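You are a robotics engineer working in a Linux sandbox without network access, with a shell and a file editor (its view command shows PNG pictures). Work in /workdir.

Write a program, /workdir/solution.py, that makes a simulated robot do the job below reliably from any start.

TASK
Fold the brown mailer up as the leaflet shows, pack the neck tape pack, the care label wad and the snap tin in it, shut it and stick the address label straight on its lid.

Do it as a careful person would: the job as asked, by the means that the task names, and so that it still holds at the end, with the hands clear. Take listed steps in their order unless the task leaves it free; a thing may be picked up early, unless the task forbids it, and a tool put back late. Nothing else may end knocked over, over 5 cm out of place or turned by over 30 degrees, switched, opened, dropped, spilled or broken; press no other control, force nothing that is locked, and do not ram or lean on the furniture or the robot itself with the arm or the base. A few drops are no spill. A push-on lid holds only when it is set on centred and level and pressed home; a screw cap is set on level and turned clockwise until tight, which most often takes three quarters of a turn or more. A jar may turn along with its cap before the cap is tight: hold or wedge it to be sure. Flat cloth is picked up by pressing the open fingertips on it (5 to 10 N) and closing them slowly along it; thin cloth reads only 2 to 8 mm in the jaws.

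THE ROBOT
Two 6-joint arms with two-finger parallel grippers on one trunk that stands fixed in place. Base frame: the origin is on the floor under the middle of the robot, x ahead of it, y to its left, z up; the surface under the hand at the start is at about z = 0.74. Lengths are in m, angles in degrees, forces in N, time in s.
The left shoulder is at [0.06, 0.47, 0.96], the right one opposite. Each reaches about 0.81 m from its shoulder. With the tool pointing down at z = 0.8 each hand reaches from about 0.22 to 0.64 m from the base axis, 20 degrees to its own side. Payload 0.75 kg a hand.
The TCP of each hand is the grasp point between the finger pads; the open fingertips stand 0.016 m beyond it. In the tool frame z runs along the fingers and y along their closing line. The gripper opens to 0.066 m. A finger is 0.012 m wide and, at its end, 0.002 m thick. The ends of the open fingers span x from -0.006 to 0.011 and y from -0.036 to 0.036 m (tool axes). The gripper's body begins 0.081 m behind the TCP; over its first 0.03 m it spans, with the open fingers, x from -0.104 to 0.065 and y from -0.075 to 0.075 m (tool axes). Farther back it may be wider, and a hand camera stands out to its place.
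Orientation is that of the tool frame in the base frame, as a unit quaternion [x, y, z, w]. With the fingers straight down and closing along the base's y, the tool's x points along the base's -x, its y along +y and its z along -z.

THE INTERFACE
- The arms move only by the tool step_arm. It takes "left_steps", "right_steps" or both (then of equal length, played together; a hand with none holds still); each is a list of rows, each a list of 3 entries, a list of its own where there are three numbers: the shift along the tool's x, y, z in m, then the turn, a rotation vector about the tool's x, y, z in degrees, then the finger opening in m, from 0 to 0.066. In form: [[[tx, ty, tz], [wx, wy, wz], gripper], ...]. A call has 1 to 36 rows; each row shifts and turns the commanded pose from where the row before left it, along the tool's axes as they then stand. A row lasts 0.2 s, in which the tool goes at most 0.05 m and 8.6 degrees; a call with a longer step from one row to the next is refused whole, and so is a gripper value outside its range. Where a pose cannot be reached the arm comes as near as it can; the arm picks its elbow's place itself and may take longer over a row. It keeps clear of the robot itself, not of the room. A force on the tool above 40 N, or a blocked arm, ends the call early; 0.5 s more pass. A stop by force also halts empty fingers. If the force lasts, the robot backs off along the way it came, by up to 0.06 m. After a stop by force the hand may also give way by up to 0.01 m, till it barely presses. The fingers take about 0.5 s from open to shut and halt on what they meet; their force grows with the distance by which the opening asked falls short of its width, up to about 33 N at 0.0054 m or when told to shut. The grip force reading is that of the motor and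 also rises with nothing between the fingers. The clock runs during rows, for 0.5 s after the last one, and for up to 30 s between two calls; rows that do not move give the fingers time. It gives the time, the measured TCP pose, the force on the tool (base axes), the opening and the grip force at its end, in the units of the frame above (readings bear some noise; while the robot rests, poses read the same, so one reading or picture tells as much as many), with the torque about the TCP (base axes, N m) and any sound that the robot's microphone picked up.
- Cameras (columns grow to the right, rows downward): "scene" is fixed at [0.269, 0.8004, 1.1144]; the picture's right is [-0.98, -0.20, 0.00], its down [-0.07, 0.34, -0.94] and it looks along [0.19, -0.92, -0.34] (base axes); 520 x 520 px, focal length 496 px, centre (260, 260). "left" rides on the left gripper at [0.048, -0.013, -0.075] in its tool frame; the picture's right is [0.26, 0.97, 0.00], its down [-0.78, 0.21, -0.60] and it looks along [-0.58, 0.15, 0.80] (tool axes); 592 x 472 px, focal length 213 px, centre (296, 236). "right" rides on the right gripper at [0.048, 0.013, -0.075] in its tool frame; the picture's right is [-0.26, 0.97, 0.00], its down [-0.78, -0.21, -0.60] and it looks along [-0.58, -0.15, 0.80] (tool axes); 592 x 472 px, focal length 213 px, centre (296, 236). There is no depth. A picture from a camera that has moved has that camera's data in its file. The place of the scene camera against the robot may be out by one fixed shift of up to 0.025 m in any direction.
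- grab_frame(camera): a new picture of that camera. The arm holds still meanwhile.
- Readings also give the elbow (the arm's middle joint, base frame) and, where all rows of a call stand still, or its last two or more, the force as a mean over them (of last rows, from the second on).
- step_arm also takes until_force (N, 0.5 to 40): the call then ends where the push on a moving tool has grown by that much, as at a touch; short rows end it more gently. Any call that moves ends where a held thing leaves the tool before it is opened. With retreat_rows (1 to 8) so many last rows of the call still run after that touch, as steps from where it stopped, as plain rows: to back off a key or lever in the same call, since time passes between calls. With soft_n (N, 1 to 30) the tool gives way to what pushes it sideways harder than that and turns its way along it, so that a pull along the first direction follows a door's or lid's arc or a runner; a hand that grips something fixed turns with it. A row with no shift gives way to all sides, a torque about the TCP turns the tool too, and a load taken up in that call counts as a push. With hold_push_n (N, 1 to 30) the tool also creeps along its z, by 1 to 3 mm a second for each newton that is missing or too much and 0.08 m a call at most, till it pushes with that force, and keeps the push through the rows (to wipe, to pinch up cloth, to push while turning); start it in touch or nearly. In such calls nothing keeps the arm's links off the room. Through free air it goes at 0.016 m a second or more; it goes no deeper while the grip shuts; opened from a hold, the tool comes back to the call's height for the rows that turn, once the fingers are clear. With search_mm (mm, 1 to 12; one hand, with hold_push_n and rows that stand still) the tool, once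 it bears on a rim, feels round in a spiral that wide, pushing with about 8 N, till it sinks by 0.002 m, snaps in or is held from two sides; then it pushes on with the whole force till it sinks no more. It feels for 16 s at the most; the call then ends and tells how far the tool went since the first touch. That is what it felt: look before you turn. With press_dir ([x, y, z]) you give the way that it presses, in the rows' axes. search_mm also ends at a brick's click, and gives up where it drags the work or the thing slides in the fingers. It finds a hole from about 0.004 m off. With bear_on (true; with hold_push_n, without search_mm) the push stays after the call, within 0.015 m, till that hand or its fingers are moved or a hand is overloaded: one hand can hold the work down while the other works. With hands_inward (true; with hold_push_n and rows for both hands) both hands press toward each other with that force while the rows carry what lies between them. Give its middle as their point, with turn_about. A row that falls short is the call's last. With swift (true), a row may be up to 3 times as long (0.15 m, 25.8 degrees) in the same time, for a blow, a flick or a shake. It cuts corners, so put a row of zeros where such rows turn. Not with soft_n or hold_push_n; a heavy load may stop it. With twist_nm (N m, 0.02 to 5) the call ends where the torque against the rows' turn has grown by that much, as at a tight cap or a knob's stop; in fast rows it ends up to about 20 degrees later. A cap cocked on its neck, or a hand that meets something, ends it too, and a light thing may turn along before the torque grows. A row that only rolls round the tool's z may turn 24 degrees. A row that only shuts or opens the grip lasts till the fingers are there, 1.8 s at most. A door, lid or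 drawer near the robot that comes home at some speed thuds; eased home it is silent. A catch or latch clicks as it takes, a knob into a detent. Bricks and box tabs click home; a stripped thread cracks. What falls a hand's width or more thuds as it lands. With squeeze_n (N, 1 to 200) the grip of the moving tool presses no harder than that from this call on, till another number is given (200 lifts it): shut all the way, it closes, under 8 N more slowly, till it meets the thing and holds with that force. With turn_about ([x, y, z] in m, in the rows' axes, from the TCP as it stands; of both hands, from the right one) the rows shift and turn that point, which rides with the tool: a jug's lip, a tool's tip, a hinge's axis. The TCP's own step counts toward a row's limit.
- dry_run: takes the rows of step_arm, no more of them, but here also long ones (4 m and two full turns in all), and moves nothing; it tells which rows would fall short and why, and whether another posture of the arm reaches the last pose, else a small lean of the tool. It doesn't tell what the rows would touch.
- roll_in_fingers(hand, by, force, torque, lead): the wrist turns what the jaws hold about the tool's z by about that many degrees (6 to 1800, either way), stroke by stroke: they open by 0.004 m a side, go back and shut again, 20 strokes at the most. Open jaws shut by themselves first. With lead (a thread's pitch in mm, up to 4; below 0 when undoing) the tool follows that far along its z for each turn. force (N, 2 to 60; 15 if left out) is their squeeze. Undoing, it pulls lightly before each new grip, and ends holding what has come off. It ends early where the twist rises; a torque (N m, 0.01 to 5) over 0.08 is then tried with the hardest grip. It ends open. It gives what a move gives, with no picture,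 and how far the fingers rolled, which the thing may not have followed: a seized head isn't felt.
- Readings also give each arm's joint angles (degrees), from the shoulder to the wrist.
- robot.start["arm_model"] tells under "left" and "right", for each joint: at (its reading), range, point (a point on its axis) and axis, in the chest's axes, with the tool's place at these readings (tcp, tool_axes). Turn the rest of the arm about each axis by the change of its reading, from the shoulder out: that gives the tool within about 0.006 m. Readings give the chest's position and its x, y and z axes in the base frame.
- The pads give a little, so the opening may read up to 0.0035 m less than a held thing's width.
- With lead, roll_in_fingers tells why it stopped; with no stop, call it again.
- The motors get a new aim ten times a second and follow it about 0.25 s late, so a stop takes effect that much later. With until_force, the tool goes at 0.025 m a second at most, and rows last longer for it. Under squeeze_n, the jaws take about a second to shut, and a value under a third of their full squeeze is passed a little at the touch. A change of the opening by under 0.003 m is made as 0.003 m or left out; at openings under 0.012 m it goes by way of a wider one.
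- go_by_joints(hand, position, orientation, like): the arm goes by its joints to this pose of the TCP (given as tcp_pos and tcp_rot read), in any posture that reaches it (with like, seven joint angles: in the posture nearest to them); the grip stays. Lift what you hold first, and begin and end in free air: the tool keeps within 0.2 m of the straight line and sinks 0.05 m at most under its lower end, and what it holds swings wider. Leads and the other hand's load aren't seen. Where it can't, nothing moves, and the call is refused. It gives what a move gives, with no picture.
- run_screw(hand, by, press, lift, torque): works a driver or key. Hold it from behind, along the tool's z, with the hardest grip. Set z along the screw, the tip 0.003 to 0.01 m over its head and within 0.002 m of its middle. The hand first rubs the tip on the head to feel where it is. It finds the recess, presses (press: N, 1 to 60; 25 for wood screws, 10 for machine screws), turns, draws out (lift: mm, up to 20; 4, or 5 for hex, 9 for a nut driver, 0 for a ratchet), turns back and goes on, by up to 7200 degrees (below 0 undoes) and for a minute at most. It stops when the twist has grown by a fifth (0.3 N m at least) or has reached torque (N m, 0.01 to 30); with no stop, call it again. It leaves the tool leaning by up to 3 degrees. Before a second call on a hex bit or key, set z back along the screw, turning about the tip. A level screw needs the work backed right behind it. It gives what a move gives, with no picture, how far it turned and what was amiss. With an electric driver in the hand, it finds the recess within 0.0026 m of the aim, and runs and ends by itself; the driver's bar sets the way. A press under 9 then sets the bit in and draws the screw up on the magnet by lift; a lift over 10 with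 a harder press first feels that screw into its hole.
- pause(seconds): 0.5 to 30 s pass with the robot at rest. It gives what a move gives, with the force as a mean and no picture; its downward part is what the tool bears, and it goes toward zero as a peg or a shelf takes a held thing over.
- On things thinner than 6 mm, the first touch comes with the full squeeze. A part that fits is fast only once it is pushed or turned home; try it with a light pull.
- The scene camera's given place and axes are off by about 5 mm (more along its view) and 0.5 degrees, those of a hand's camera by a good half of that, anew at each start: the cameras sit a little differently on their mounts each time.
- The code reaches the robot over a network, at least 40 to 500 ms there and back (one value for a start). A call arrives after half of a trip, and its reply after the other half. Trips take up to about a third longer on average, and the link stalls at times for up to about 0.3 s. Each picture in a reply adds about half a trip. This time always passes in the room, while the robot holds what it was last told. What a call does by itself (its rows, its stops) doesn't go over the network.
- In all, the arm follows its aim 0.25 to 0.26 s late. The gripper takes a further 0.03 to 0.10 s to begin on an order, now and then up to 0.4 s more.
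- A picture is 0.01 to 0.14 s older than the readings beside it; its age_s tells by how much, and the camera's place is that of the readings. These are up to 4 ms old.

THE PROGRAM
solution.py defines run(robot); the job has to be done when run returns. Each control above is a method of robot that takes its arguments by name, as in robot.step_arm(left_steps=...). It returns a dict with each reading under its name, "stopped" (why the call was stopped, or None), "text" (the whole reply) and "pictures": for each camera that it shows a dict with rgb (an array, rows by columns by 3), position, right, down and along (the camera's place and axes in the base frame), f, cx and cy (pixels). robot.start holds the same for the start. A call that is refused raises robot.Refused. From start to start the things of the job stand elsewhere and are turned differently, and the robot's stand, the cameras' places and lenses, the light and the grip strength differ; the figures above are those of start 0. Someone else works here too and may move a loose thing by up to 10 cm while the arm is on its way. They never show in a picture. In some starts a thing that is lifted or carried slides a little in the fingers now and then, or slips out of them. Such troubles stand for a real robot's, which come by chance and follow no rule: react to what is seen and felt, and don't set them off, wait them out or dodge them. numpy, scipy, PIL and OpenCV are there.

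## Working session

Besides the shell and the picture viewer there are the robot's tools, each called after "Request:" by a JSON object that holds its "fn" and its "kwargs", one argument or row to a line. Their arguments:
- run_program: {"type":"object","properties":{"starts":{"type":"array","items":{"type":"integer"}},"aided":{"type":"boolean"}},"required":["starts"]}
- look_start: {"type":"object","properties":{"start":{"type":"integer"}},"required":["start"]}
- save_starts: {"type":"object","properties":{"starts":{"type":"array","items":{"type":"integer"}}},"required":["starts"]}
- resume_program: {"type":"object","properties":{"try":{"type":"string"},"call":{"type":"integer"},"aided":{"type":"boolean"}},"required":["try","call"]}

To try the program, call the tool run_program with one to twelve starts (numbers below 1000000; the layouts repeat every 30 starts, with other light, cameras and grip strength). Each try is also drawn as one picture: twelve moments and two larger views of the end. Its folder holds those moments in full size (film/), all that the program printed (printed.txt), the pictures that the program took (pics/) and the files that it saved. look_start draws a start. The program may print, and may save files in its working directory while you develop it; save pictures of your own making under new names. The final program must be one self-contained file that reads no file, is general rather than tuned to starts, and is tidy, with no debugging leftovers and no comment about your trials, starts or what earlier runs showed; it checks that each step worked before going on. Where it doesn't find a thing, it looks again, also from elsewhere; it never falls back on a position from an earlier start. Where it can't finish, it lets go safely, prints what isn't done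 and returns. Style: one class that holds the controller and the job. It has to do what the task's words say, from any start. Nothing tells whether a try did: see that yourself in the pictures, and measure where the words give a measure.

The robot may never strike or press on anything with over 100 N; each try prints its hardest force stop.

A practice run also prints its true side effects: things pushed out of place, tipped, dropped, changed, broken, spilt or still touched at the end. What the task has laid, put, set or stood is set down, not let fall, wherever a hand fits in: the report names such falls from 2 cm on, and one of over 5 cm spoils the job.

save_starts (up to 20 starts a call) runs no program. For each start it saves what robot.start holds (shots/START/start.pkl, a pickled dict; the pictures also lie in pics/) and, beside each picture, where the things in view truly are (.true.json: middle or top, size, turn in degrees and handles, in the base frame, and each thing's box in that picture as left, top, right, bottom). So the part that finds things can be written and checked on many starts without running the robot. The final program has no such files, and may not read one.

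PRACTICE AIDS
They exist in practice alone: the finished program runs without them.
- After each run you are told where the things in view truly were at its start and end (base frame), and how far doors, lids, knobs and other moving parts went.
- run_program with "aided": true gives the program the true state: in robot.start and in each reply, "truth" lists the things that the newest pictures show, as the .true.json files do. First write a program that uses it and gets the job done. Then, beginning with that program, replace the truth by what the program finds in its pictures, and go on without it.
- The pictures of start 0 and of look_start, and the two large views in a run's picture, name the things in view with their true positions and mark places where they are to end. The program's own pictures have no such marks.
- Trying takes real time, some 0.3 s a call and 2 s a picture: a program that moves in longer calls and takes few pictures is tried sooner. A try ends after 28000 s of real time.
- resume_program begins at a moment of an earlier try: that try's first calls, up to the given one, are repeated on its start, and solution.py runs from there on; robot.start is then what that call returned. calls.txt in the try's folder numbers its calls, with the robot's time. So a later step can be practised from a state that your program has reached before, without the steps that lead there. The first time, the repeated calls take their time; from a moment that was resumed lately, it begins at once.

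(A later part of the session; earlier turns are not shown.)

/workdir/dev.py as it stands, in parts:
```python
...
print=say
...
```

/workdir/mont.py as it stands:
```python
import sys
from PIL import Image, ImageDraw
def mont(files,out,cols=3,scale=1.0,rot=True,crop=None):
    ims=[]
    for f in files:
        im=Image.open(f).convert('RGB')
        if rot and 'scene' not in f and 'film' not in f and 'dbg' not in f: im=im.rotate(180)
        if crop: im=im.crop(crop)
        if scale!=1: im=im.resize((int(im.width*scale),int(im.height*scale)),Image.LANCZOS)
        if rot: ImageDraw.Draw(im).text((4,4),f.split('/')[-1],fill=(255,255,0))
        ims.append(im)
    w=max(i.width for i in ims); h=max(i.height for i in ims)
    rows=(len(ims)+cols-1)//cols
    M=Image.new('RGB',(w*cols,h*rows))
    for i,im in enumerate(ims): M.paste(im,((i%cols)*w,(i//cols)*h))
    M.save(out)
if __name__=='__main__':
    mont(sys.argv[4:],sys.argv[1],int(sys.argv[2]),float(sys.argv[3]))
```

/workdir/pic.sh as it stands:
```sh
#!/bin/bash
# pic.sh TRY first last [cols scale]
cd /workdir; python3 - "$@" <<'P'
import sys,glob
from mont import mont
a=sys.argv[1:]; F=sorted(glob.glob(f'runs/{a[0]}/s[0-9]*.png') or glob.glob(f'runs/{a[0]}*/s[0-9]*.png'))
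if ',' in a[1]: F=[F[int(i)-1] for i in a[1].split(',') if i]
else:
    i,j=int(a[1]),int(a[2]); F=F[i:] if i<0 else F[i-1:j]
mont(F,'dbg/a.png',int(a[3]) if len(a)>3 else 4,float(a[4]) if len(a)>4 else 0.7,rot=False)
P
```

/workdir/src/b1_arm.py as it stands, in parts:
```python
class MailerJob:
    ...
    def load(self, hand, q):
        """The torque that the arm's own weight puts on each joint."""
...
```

View /workdir/dbg/a.png

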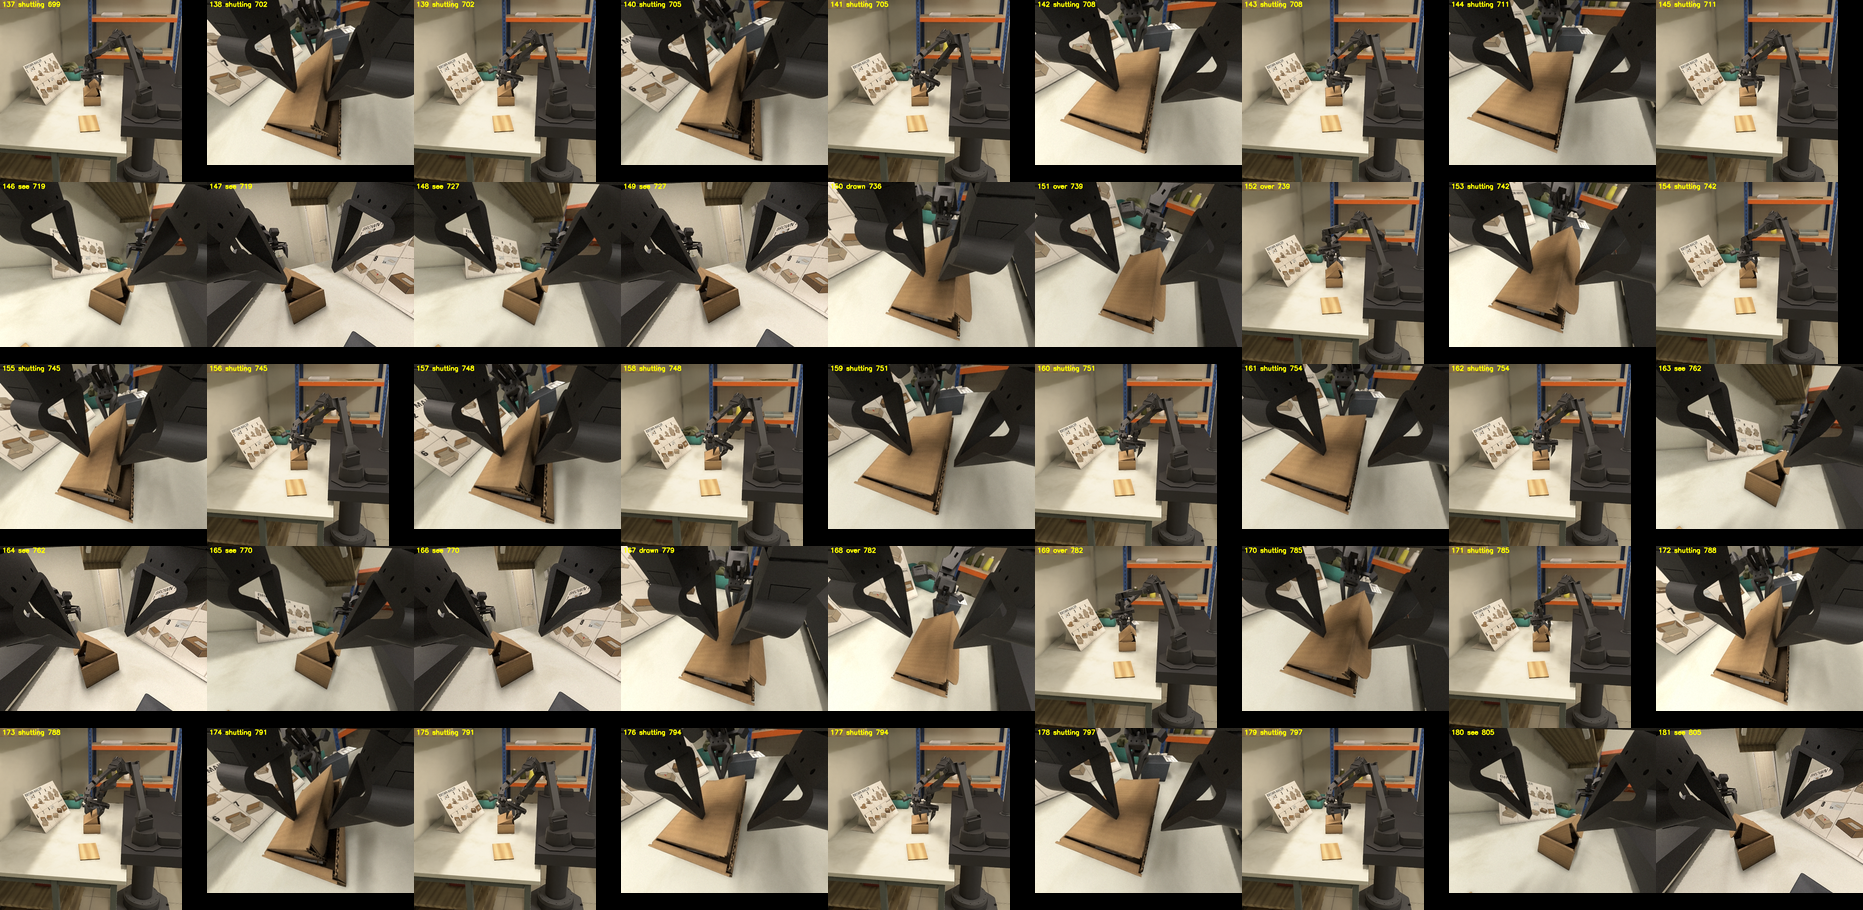

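```bash
cd /workdir && grep -n "108_start47" -r runs/*.txt 2>/dev/null | head -3; ls runs/108_start47/*.txt; tail -c 3000 runs/108_start47/trace.txt; python3 - <<'P'
import pickle,numpy as np
for n in (625,637,673,805):
    v,box,ang,truth=pickle.load(open(f'runs/108_start47/view{n}.pkl','rb'))
    print(n,box*(1000,1000,1))
    for k,t in truth.items():
        if any(w in k for w in ('tape','wad','tin','mailer')): print('  ',k,{a:b for a,b in t.items() if a not in('box',)})
P
```

```text
runs/108_start47/calls.txt
runs/108_start47/out.txt
runs/108_start47/printed.txt
runs/108_start47/trace.txt
. ] F[-8 -6  0] g0.0 
730 t1668 shut>pin_wall rx4 [ 11.5 -90.3  72.8] F[-6 -7  2] g0.0 
731 t1670 shut>pin_wall rx6 [ 12.7 -89.6  67. ] F[13 10 26] g0.0 
732 t1671 pin_wall>relax rx1 [ 12.7 -91.3  68.1] F[-1  0 16] g0.0 
733 t1675 shut_lid>travel lx14 [  9.9  40.9 218.9] F[-8  8 -4] g20.3 
734 t1677 shut>shut_lid lx6 [  8.3  33.6 133.4] F[ 2 -2  3] g20.3 
735 t1682 shut>shut_lid lx20 [ -3.1  33.9 122.7] F[ 8 -6 -1] g20.2 
737 t1686 shut>shut_lid lx10 [  6.5  35.6 168.1] F[ 0 -1  2] g60.3 
740 t1690 shut>shut_lid lx11 [-20.1  35.2 116.4] F[ 9 -8 -2] g62.3 
743 t1694 shut>shut_lid lx7 [-18.2  35.1  97.4] F[ 4 -8 -1] g42.8 
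746 t1698 shut>shut_lid lx6 [-21.7  35.9  79.1] F[ 0 -1  5] g43.7 
749 t1702 shut>shut_lid lx6 [-39.1  34.8  74.3] F[-6 10  8] g61.7 
752 t1705 shut>shut_lid lx6 [-39.1  34.8  77.5] F[-6  8 30] g61.4 
755 t1708 shut>let_up lx2 [-38.7  31.1  82.2] F[-4  5 -2] g61.7 
756 t1710 shut>let_up lx3 [-40.2  37.8 132.7] F[-1  2 -6] g61.7 
757 t1711 shut>let_up rx3 [ 11.3 -88.   72.8] F[ 0  1 -6] g0.0 
758 t1713 shut>let_up rx3 [  11.5 -124.9  120.2] F[ 8  8 -3] g0.0 
759 t1716 stand_by>travel lx11 [-20.4 189.4 171.2] F[ 8 -3  0] g65.7 
760 t1720 stand_by>travel rx13 [ -19.2 -189.3  169.8] F[ 8  5 -2] g65.5 
763 t1723 persist>let_go rx1 [ -16.3 -188.   170.4] F[ 7  5 -3] g65.5 
764 t1724 let_go>grip rx2 [ -16.6 -188.2  170.2] F[ 6  5 -2] g65.5 
765 t1725 persist>let_go lx1 [-20.8 192.6 170.5] F[ 6 -2 -2] g65.7 
766 t1727 let_go>grip lx2 [-21.1 192.7 170.8] F[ 5 -1 -1] g65.7 
767 t1728 stand_by>travel lx2 [-20.  190.4 168.4] F[-8  2  0] g65.7 
768 t1730 stand_by>travel rx2 [ -18.7 -189.7  170.3] F[ 8  5 -1] g65.5 
771 t1735 stand_by>travel lx2 [-20.6 189.3 169.7] F[-6  2 -1] g65.7 
772 t1738 pin_wall>travel rx13 [  12.3 -120.6  104. ] F[-8 -7  0] g0.0 
773 t1740 shut>pin_wall rx4 [ 12.4 -88.6  73. ] F[-7 -8  2] g0.0 
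774 t1742 shut>pin_wall rx6 [ 12.9 -88.8  67.3] F[10 11 24] g0.0 
775 t1744 pin_wall>relax rx1 [ 12.6 -90.1  67.7] F[ 3  4 16] g0.0 
776 t1747 shut_lid>travel lx14 [  9.4  40.4 219. ] F[-8  8 -3] g20.0 
777 t1750 shut>shut_lid lx6 [ 10.4  33.9 135.7] F[ 2 -1  4] g20.0 
778 t1755 shut>shut_lid lx20 [ -2.6  33.4 122.4] F[ 7 -8 -1] g20.0 
780 t1758 shut>shut_lid lx10 [  5.8  35.1 166.7] F[ 1 -1  3] g60.1 
783 t1763 shut>shut_lid lx11 [-21.6  33.3 117.1] F[ 9 -7 -1] g62.1 
786 t1767 shut>shut_lid lx7 [-18.5  34.2  98.2] F[ 5 -9 -1] g43.6 
789 t1770 shut>shut_lid lx6 [-22.6  36.   80.7] F[ 1 -3  4] g43.8 
792 t1774 shut>shut_lid lx6 [-38.4  36.   74. ] F[-4  9  6] g62.1 
795 t1778 shut>shut_lid lx6 [-38.3  35.6  77.6] F[-6  9 30] g61.7 
798 t1780 shut>let_up lx2 [-38.2  32.4  81.2] F[-1  1 -3] g61.9 
799 t1782 shut>let_up lx3 [-40.1  37.9 135. ] F[-1  2 -4] g61.9 
800 t1784 shut>let_up rx3 [ 11.3 -89.   72.4] F[ 0 -1 -5] g0.0 
801 t1785 shut>let_up rx3 [  12.2 -126.8  120.5] F[ 8  7 -3] g0.0 
802 t1789 stand_by>travel lx11 [-18.5 189.7 169.8] F[ 7 -2 -1] g65.9 
803 t1792 stand_by>travel rx13 [ -19.6 -189.7  170.3] F[ 8  6 -2] g65.9 
625 [359.82336281  21.29518628  -5.68811115]
   brown mailer {'name': 'brown mailer', 'centre': [0.366, 0.025, 0.741], 'size': [0.186, 0.113, 0.003], 'yaw': -95.0, 'tilt': 0, 'foot_top_z': [0.74, 0.743], 'n': 625}
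   neck tape pack {'name': 'neck tape pack', 'centre': [0.371, -0.009, 0.751], 'size': [0.07, 0.036, 0.017], 'yaw': -4.0, 'tilt': 0, 'foot_top_z': [0.743, 0.76], 'n': 625}
   care label wad {'name': 'care label wad', 'centre': [0.375, 0.089, 0.752], 'size': [0.058, 0.028, 0.018], 'yaw': 177.0, 'tilt': 0, 'foot_top_z': [0.743, 0.761], 'n': 625}
   snap tin {'name': 'snap tin', 'centre': [0.377, 0.04, 0.752], 'size': [0.043, 0.043, 0.018], 'yaw': -107.0, 'tilt': 0, 'foot_top_z': [0.743, 0.761], 'n': 625}
637 [388.60425129 102.93593362   9.64415255]
   brown mailer {'name': 'brown mailer', 'centre': [0.395, 0.107, 0.741], 'size': [0.186, 0.113, 0.003], 'yaw': -80.0, 'tilt': 0, 'foot_top_z': [0.74, 0.743], 'n': 637}
   neck tape pack {'name': 'neck tape pack', 'centre': [0.407, 0.075, 0.751], 'size': [0.07, 0.036, 0.017], 'yaw': 12.0, 'tilt': 0, 'foot_top_z': [0.743, 0.76], 'n': 637}
   care label wad {'name': 'care label wad', 'centre': [0.385, 0.173, 0.752], 'size': [0.058, 0.028, 0.018], 'yaw': -167.0, 'tilt': 0, 'foot_top_z': [0.743, 0.761], 'n': 637}
   snap tin {'name': 'snap tin', 'centre': [0.4, 0.126, 0.752], 'size': [0.043, 0.043, 0.018], 'yaw': -91.0, 'tilt': 0, 'foot_top_z': [0.743, 0.761], 'n': 637}
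673 [387.16613379 100.35591009   9.80958201]
   brown mailer {'name': 'brown mailer', 'centre': [0.393, 0.104, 0.741], 'size': [0.186, 0.113, 0.003], 'yaw': -80.0, 'tilt': 0, 'foot_top_z': [0.74, 0.743], 'n': 673}
   neck tape pack {'name': 'neck tape pack', 'centre': [0.406, 0.073, 0.751], 'size': [0.07, 0.036, 0.017], 'yaw': 12.0, 'tilt': 0, 'foot_top_z': [0.743, 0.76], 'n': 673}
   care label wad {'name': 'care label wad', 'centre': [0.384, 0.171, 0.752], 'size': [0.058, 0.028, 0.018], 'yaw': -167.0, 'tilt': 0, 'foot_top_z': [0.743, 0.761], 'n': 673}
   snap tin {'name': 'snap tin', 'centre': [0.399, 0.124, 0.752], 'size': [0.043, 0.043, 0.018], 'yaw': -91.0, 'tilt': 0, 'foot_top_z': [0.743, 0.761], 'n': 673}
805 [386.01015997  93.45978826   8.55960992]
   brown mailer {'name': 'brown mailer', 'centre': [0.392, 0.097, 0.742], 'size': [0.186, 0.113, 0.003], 'yaw': -81.0, 'tilt': 0, 'foot_top_z': [0.74, 0.743], 'n': 805}
   neck tape pack {'name': 'neck tape pack', 'centre': [0.404, 0.065, 0.752], 'size': [0.07, 0.036, 0.017], 'yaw': 11.0, 'tilt': 0, 'foot_top_z': [0.743, 0.76], 'n': 805}
   care label wad {'name': 'care label wad', 'centre': [0.385, 0.161, 0.752], 'size': [0.058, 0.028, 0.018], 'yaw': -168.0, 'tilt': 0, 'foot_top_z': [0.743, 0.761], 'n': 805}
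   snap tin {'name': 'snap tin', 'centre': [0.399, 0.124, 0.752], 'size': [0.043, 0.043, 0.018], 'yaw': -91.0, 'tilt': 0, 'foot_top_z': [0.743, 0.761], 'n': 673}
   mailer leaflet {'name': 'mailer leaflet', 'centre': [0.743, -0.005, 0.873], 'size': [0.42, 0.193, 0.265], 'yaw': -102.0, 'tilt': 0, 'foot_top_z': [0.74, 1.005], 'n': 782}
```

```bash
cd /workdir && ./pic.sh 108_start47 106 117 4 0.8
```

```text
(no output)
```

View /workdir/dbg/a.png

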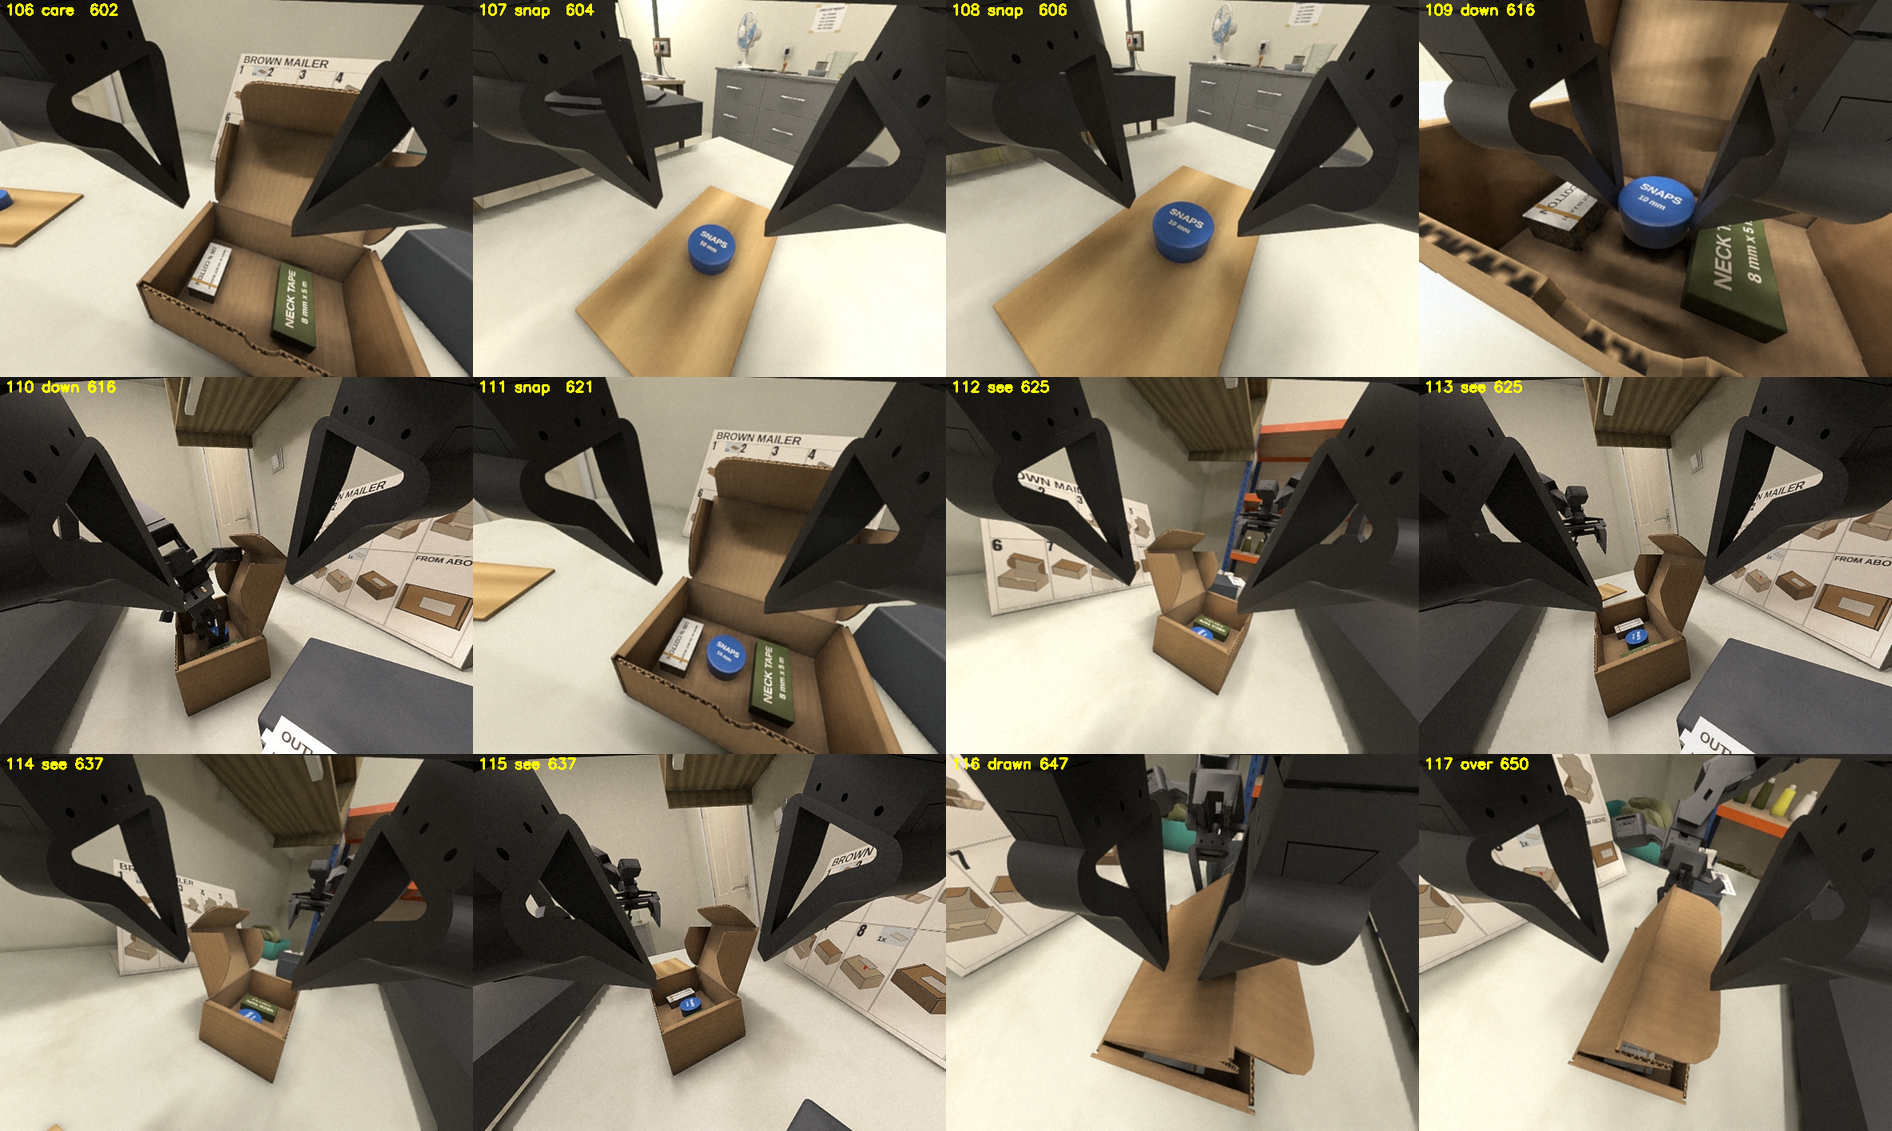

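```bash
cd /workdir && for d in runs/106_* runs/108_*; do echo "== $d"; sed -n '/MARK wings/,/MARK packed/p' $d/out.txt | grep -E "STAGE|held|down box|in box|see box|fit " | sed -E 's/F=[0-9?]+ B=[0-9?]+ (L=[-0-9?]+ T=[0-9?]+).*/\1/' | tr -s ' ' | tr '\n' ';' | sed -E 's/neck tape pack/tape/g; s/care label wad/wad/g; s/snap tin/tin/g; s/(\] ?)-?[0-9]+\.[0-9]{5,}/\1/g; s/, 0\.74[0-9]\]/]/g; s/\[[0-9]+\] //g; s/ t[0-9]+ / /g' | cut -c1-520; echo; done
```

```text
== runs/106_start0
see box [0.342, 0.003] 6 L=-30? T=62; fit 1.08 [340.9 1.3 5.1] {}; STAGE 'pack') [340.9 1.3 5.1] ('left ease', 15); held tape 17 34.7;down box [0.343, 0.001] 6 L=-30 T=62?; in box tape [ 0.9 -45.9] ; held wad 17 27.400000000000002;down box [0.343, 0.001] 6 L=-30 T=62?; in box wad [ 5.8 51.8] ; held tin 17 42.0;down box [0.344, -0.001] 6 L=-30 T=62?; in box tin [5.3 5.6] ;see box [0.344, -0.001] 6 L=-30? T=62?; fit 1.13 [343. -2.9 5.3] {};

== runs/106_start1
 STAGE 'pack') [293.2 77.4 4.9] ('left ease', 10); held tape 17 34.7;down box [0.304, 0.072] 5 L=-31 T=64; in box tape [ 4.2 -45.8] ; held wad 17 27.400000000000002;down box [0.305, 0.072] 5 L=-31 T=64?; in box wad [ 5.1 51.4] ; held tin 17 41.8;down box [0.305, 0.072] 5 L=-30 T=64?; in box tin [4.9 5. ] ;see box [0.305, 0.072] 5 L=-30 T=64; fit 1.22 [295.1 75.4 5. ] {};

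== runs/106_start10

== runs/106_start12
 STAGE 'pack') [349.2 60.7 -1.1] ('left ease', 13); held tape 17 35.0;down box [0.351, 0.055] -2 L=-32 T=62?; in box tape [ 4.4 -42.5] ; held wad 17 27.400000000000002;down box [0.351, 0.055] -1 L=-32 T=62?; in box wad [ 4. 52.3] ; held tin 17 41.8;down box [0.351, 0.055] -1 L=-32? T=62?; in box tin [4.4 5.5] ;see box [0.351, 0.055] -2 L=-32? T=62?; fit 1.29 [350.2 60.1 -1.2] {};

== runs/106_start13
 STAGE 'pack') [359.8 39.5 -0.3] ('spare', 14); held tape 17 34.8;down box [0.36, 0.037] 0 L=-31 T=60?; in box tape [ 2.6 -43.2] ; held wad 17 27.3;down box [0.36, 0.037] 0 L=-31 T=60?; in box wad [ 2.1 52.1] ; held tin 17 41.8;down box [0.36, 0.037] 0 L=-31 T=60?; in box tin [1.5 5.4] ;see box [0.36, 0.037] 0 L=-31? T=60?; fit 1.16 [361. 38.3 -0.4] {};

== runs/106_start14
 STAGE 'pack') [316.1 -60.4 -29.2] ('left ease', 12); held tape 17 34.7;down box [0.314, -0.063] -30 L=-32 T=62; in box tape [ 4.1 -46.5] ; held wad 17 27.099999999999998;down box [0.314, -0.063] -30 L=-32 T=62?; in box wad [ 5.5 50.4] ; held tin 17 41.6;down box [0.314, -0.063] -30 L=-32 T=62?; in box tin [3.1 2.4] ;see box [0.314, -0.063] -30 L=-32 T=62; fit 1.13 [316.6 -62.8 -29.1] {};

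== runs/106_start17
 STAGE 'pack') [366. 56.5 0.1] ('right ease', 16); held tape 6 34.7;down box [0.374, 0.059] 1 L=-33 T=62?; in box tape [ 10.7 -46.9] ; held wad 17 27.3;down box [0.382, 0.06] 1 L=-33 T=56?; in box wad [ 4.2 52.1] ; held tin 17 41.8;down box [0.382, 0.06] 1 L=-33 T=56?; in box tin [1.5 5. ] ;see box [0.382, 0.06] 1 L=-33? T=56?; fit 1.2 [375.2 56.3 -0.3] {};

== runs/106_start5
 STAGE 'pack') [365.4 36.5 -0.3] ('left ease', 20); held tape 17 34.7;down box [0.364, 0.034] 0 L=-32 T=61?; in box tape [ 1.1 -43.7] ; held wad 17 27.3;down box [0.364, 0.035] 0 L=-31 T=61?; in box wad [ 3.9 51.1] ; held tin 17 41.8;down box [0.364, 0.033] 0 L=-31 T=61?; in box tin [-0.3 3.4] ;see box [0.364, 0.033] 0 L=-31? T=61?; fit 1.11 [367.2 35.5 -0.1] {};

== runs/106_start6
see box [0.325, 0.037] 5 L=-28? T=60; fit 1.18 [320.1 37.5 4.9] {}; STAGE 'pack') [320.1 37.5 4.9] ('left ease', 18); held tape 17 34.7;down box [0.327, 0.034] 5 L=-27 T=60?; in box tape [ 5. -46.9] ; held wad 17 27.3;down box [0.327, 0.034] 5 L=-27 T=60?; in box wad [ 2.9 52.1] ; held tin 17 41.7; STOP 583 step_arm stopped in row 6 (left hand): the held thing left the tool; the commanded pose is now the measured one; held tin 17 41.7;down box [0.327, 0.034] 5 L=-27? T=60?; in box tin [1.6 5.9] ;see box [0.327, 0.0

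== runs/106_start7
 STAGE 'pack') [351.1 19.2 -4.4] ('right ease', 16); held tape 28 34.7;down box [0.347, 0.022] -4 L=-31 T=62; in box tape [ 8.9 -45.7] ; held wad 17 27.3;down box [0.348, 0.024] -4 L=-31 T=62?; in box wad [ 0.3 49.9] ; held tin 17 41.6;down box [0.348, 0.024] -4 L=-31 T=62?; in box tin [0.7 2.7] ;see box [0.348, 0.024] -4 L=-31? T=62?; fit 1.14 [351.8 19.9 -4.5] {};

== runs/106_start8
 STAGE 'pack') [312.7 30.1 1.5] ('left ease', 17); held tape 17 34.7;down box [0.317, 0.031] 1 L=-32 T=62; in box tape [ 3.4 -44. ] ; held wad 17 27.3;down box [0.317, 0.032] 1 L=-31 T=62?; in box wad [ 3.7 52.7] ; held tin 17 41.7;down box [0.317, 0.032] 1 L=-31 T=62?; in box tin [1.1 5.3] ;see box [0.317, 0.032] 1 L=-31? T=62; fit 1.42 [313.8 29.7 1.5] {};

== runs/106_start9

== runs/108_start32
see box [0.331, 0.003] 0 L=-30 T=63; fit 1.1 [330.7 2. -0.3] {}; STAGE 'pack') [330.7 2. -0.3] ('left ease', 17); held tape 17 34.8;down box [0.332, 0.002] 0 L=-30 T=63?; in box tape [ 2.1 -43.7] ; held wad 17 27.2;down box [0.332, 0.002] 0 L=-30 T=63?; in box wad [ 1.7 51.4] ; held tin 17 41.8;down box [0.332, 0.003] 0 L=-30 T=63?; in box tin [1.1 3.6] ;see box [0.332, 0.002] 0 L=-30? T=63; fit 1.1 [331.2 0.8 -0.3] {};

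== runs/108_start33
 STAGE 'pack') [357.7 58.3 0.9] ('left ease', 15); held tape 17 34.7;down box [0.36, 0.054] 1 L=-31 T=61; in box tape [ 4.3 -44.8] ; held wad 17 27.3;down box [0.36, 0.054] 1 L=-30 T=61?; in box wad [ 1.3 52.1] ; held tin 17 41.7;down box [0.36, 0.054] 1 L=-30 T=61?; in box tin [1.9 6.6] ;see box [0.36, 0.054] 1 L=-30 T=61; fit 1.17 [359.5 56.4 0.9] {};

== runs/108_start34
 STAGE 'pack') [347.9 30.5 -0.1] ('right ease', 19); held tape 17 34.8;down box [0.348, 0.032] 1 L=-32 T=61?; in box tape [ 4.3 -43.2] ; held wad 17 27.2;down box [0.348, 0.033] 1 L=-32 T=61?; in box wad [ 4.3 51. ] ; held tin 17 41.8;down box [0.348, 0.033] 1 L=-31 T=61?; in box tin [2.7 5.1] ;see box [0.348, 0.032] 1 L=-31? T=61; fit 1.07 [349.4 28.9 -0. ] {};

== runs/108_start36
see box [0.324, 0.037] 6 L=-31? T=62?; fit 0.96 [318.5 38.4 5.5] {}; STAGE 'pack') [318.5 38.4 5.5] ('left ease', 17); held tape 17 34.6;down box [0.324, 0.036] 6 L=-31 T=62?; in box tape [ 2. -44.1] ; held wad 17 27.2;down box [0.324, 0.036] 6 L=-31 T=62?; in box wad [ 3.2 52.3] ; held tin 17 41.9;down box [0.324, 0.036] 6 L=-31? T=62?; in box tin [-0.7 5.5] ;see box [0.324, 0.036] 6 L=-31? T=62?; fit 0.98 [319.1 37.5 5.5] {};

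== runs/108_start39
 STAGE 'pack') [311.8 98.8 4.1] ('left ease', 10); held tape 17 34.8;down box [0.313, 0.095] 5 L=-30 T=62?; in box tape [ 4.6 -44.8] ; held wad 17 27.2;down box [0.313, 0.097] 5 L=-30 T=62?; in box wad [ 4. 51.5] ; held tin 17 41.8;down box [0.313, 0.097] 5 L=-30 T=62?; in box tin [0.9 3.8] ;see box [0.313, 0.096] 5 L=-30? T=62; fit 1.12 [312.9 99.2 3.8] {};

== runs/108_start40
 STAGE 'pack') [360.4 34.1 -1.9] ('right ease', 19); held tape 17 34.7;down box [0.354, 0.038] -1 L=-31 T=61?; in box tape [ -0.6 -42.5] ; held wad 17 27.400000000000002;down box [0.354, 0.039] -1 L=-31 T=61?; in box wad [ 0.3 51.7] ; held tin 17 41.8;down box [0.355, 0.037] -1 L=-31 T=61?; in box tin [2.2 5.7] ;see box [0.355, 0.036] -1 L=-31? T=61; fit 1.1 [362.2 30. -2. ] {};

== runs/108_start41
see box [0.338, 0.056] 10 L=-32? T=63?; fit 0.98 [338.6 57.3 9.9] {}; STAGE 'pack') [338.6 57.3 9.9] ('left ease', 17); held tape 17 34.7;down box [0.339, 0.055] 10 L=-32 T=63?; in box tape [ 2.6 -44.4] ; held wad 17 27.3;down box [0.339, 0.055] 10 L=-32 T=63?; in box wad [ 4.2 52.2] ; held tin 17 41.6;down box [0.339, 0.055] 10 L=-32? T=63?; in box tin [4.4 7.7] ;see box [0.339, 0.055] 10 L=-32? T=63?; fit 1.03 [340. 56.1 10.1] {};

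== runs/108_start45
see box [0.308, 0.041] 5 L=-30? T=61?; fit 1.1 [317.7 40.3 5.1] {}; STAGE 'pack') [317.7 40.3 5.1] ('left ease', 20); held tape 17 34.7;down box [0.309, 0.04] 5 L=-30 T=61?; in box tape [ 0.1 -46.7] ; held wad 17 27.3;down box [0.309, 0.04] 5 L=-30 T=61?; in box wad [ 0.3 49.3] ; held tin 17 41.6;down box [0.309, 0.04] 5 L=-30 T=61?; in box tin [-0.2 4.4] ;see box [0.309, 0.04] 5 L=-30? T=61?; fit 1.1 [319.1 39.5 5.2] {};

== runs/108_start46
 STAGE 'pack') [360.7 41.5 1.2] ('spare', 13); held tape 17 34.8;down box [0.363, 0.042] 2 L=-31 T=62?; in box tape [ -2.4 -45.6] ; held wad 17 27.3;down box [0.363, 0.042] 2 L=-31 T=62?; in box wad [ 2.8 51.1] ; held tin 17 41.8;down box [0.363, 0.043] 2 L=-31 T=62?; in box tin [0.7 3.6] ;see box [0.363, 0.042] 2 L=-31? T=62?; fit 1.06 [361.4 41.2 1.1] {};

== runs/108_start47
 STAGE 'pack') [365.3 35.8 0.3] ('left ease', 19); held tape 6 34.8;down box [0.366, 0.021] -1 L=-54 T=64?; in box tape [ 1.5 -47.3] ; held wad 17 27.3;down box [0.366, 0.025] -2 L=-32 T=89?; in box wad [ 4.4 51.9] ; held tin 17 41.9;down box [0.366, 0.027] -5 L=-32? T=74?; in box tin [4.5 1.7] ;see box [0.366, 0.025] -5 L=-32? T=74?; fit 0.92 [359.8 21.3 -5.7] {};

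== runs/108_start48
 STAGE 'pack') [342.3 62.4 -5.5] ('right ease', 10); held tape 17 34.8;down box [0.34, 0.065] -5 L=-32 T=63?; in box tape [ 1.5 -44.7] ; held wad 17 27.400000000000002;down box [0.34, 0.065] -5 L=-32 T=63; in box wad [ 1.8 50.2] ; held tin 17 41.8;down box [0.34, 0.065] -5 L=-32 T=63?; in box tin [1.4 3.8] ;see box [0.34, 0.064] -5 L=-32? T=63?; fit 1.37 [343.2 60.9 -5.5] {};

== runs/108_start49
 STAGE 'pack') [373.1 27. 4.5] ('left ease', 17); held tape 17 34.9;down box [0.376, 0.034] 6 L=-30 T=62; in box tape [ 2.7 -41.8] ; held wad 17 27.400000000000002;down box [0.376, 0.034] 6 L=-30 T=62?; in box wad [ 3.5 52. ] ; held tin 17 41.8;down box [0.377, 0.033] 6 L=-30 T=62?; in box tin [1.1 6.2] ;see box [0.377, 0.034] 5 L=-30 T=62; fit 1.11 [374.9 25.6 4.3] {};
```

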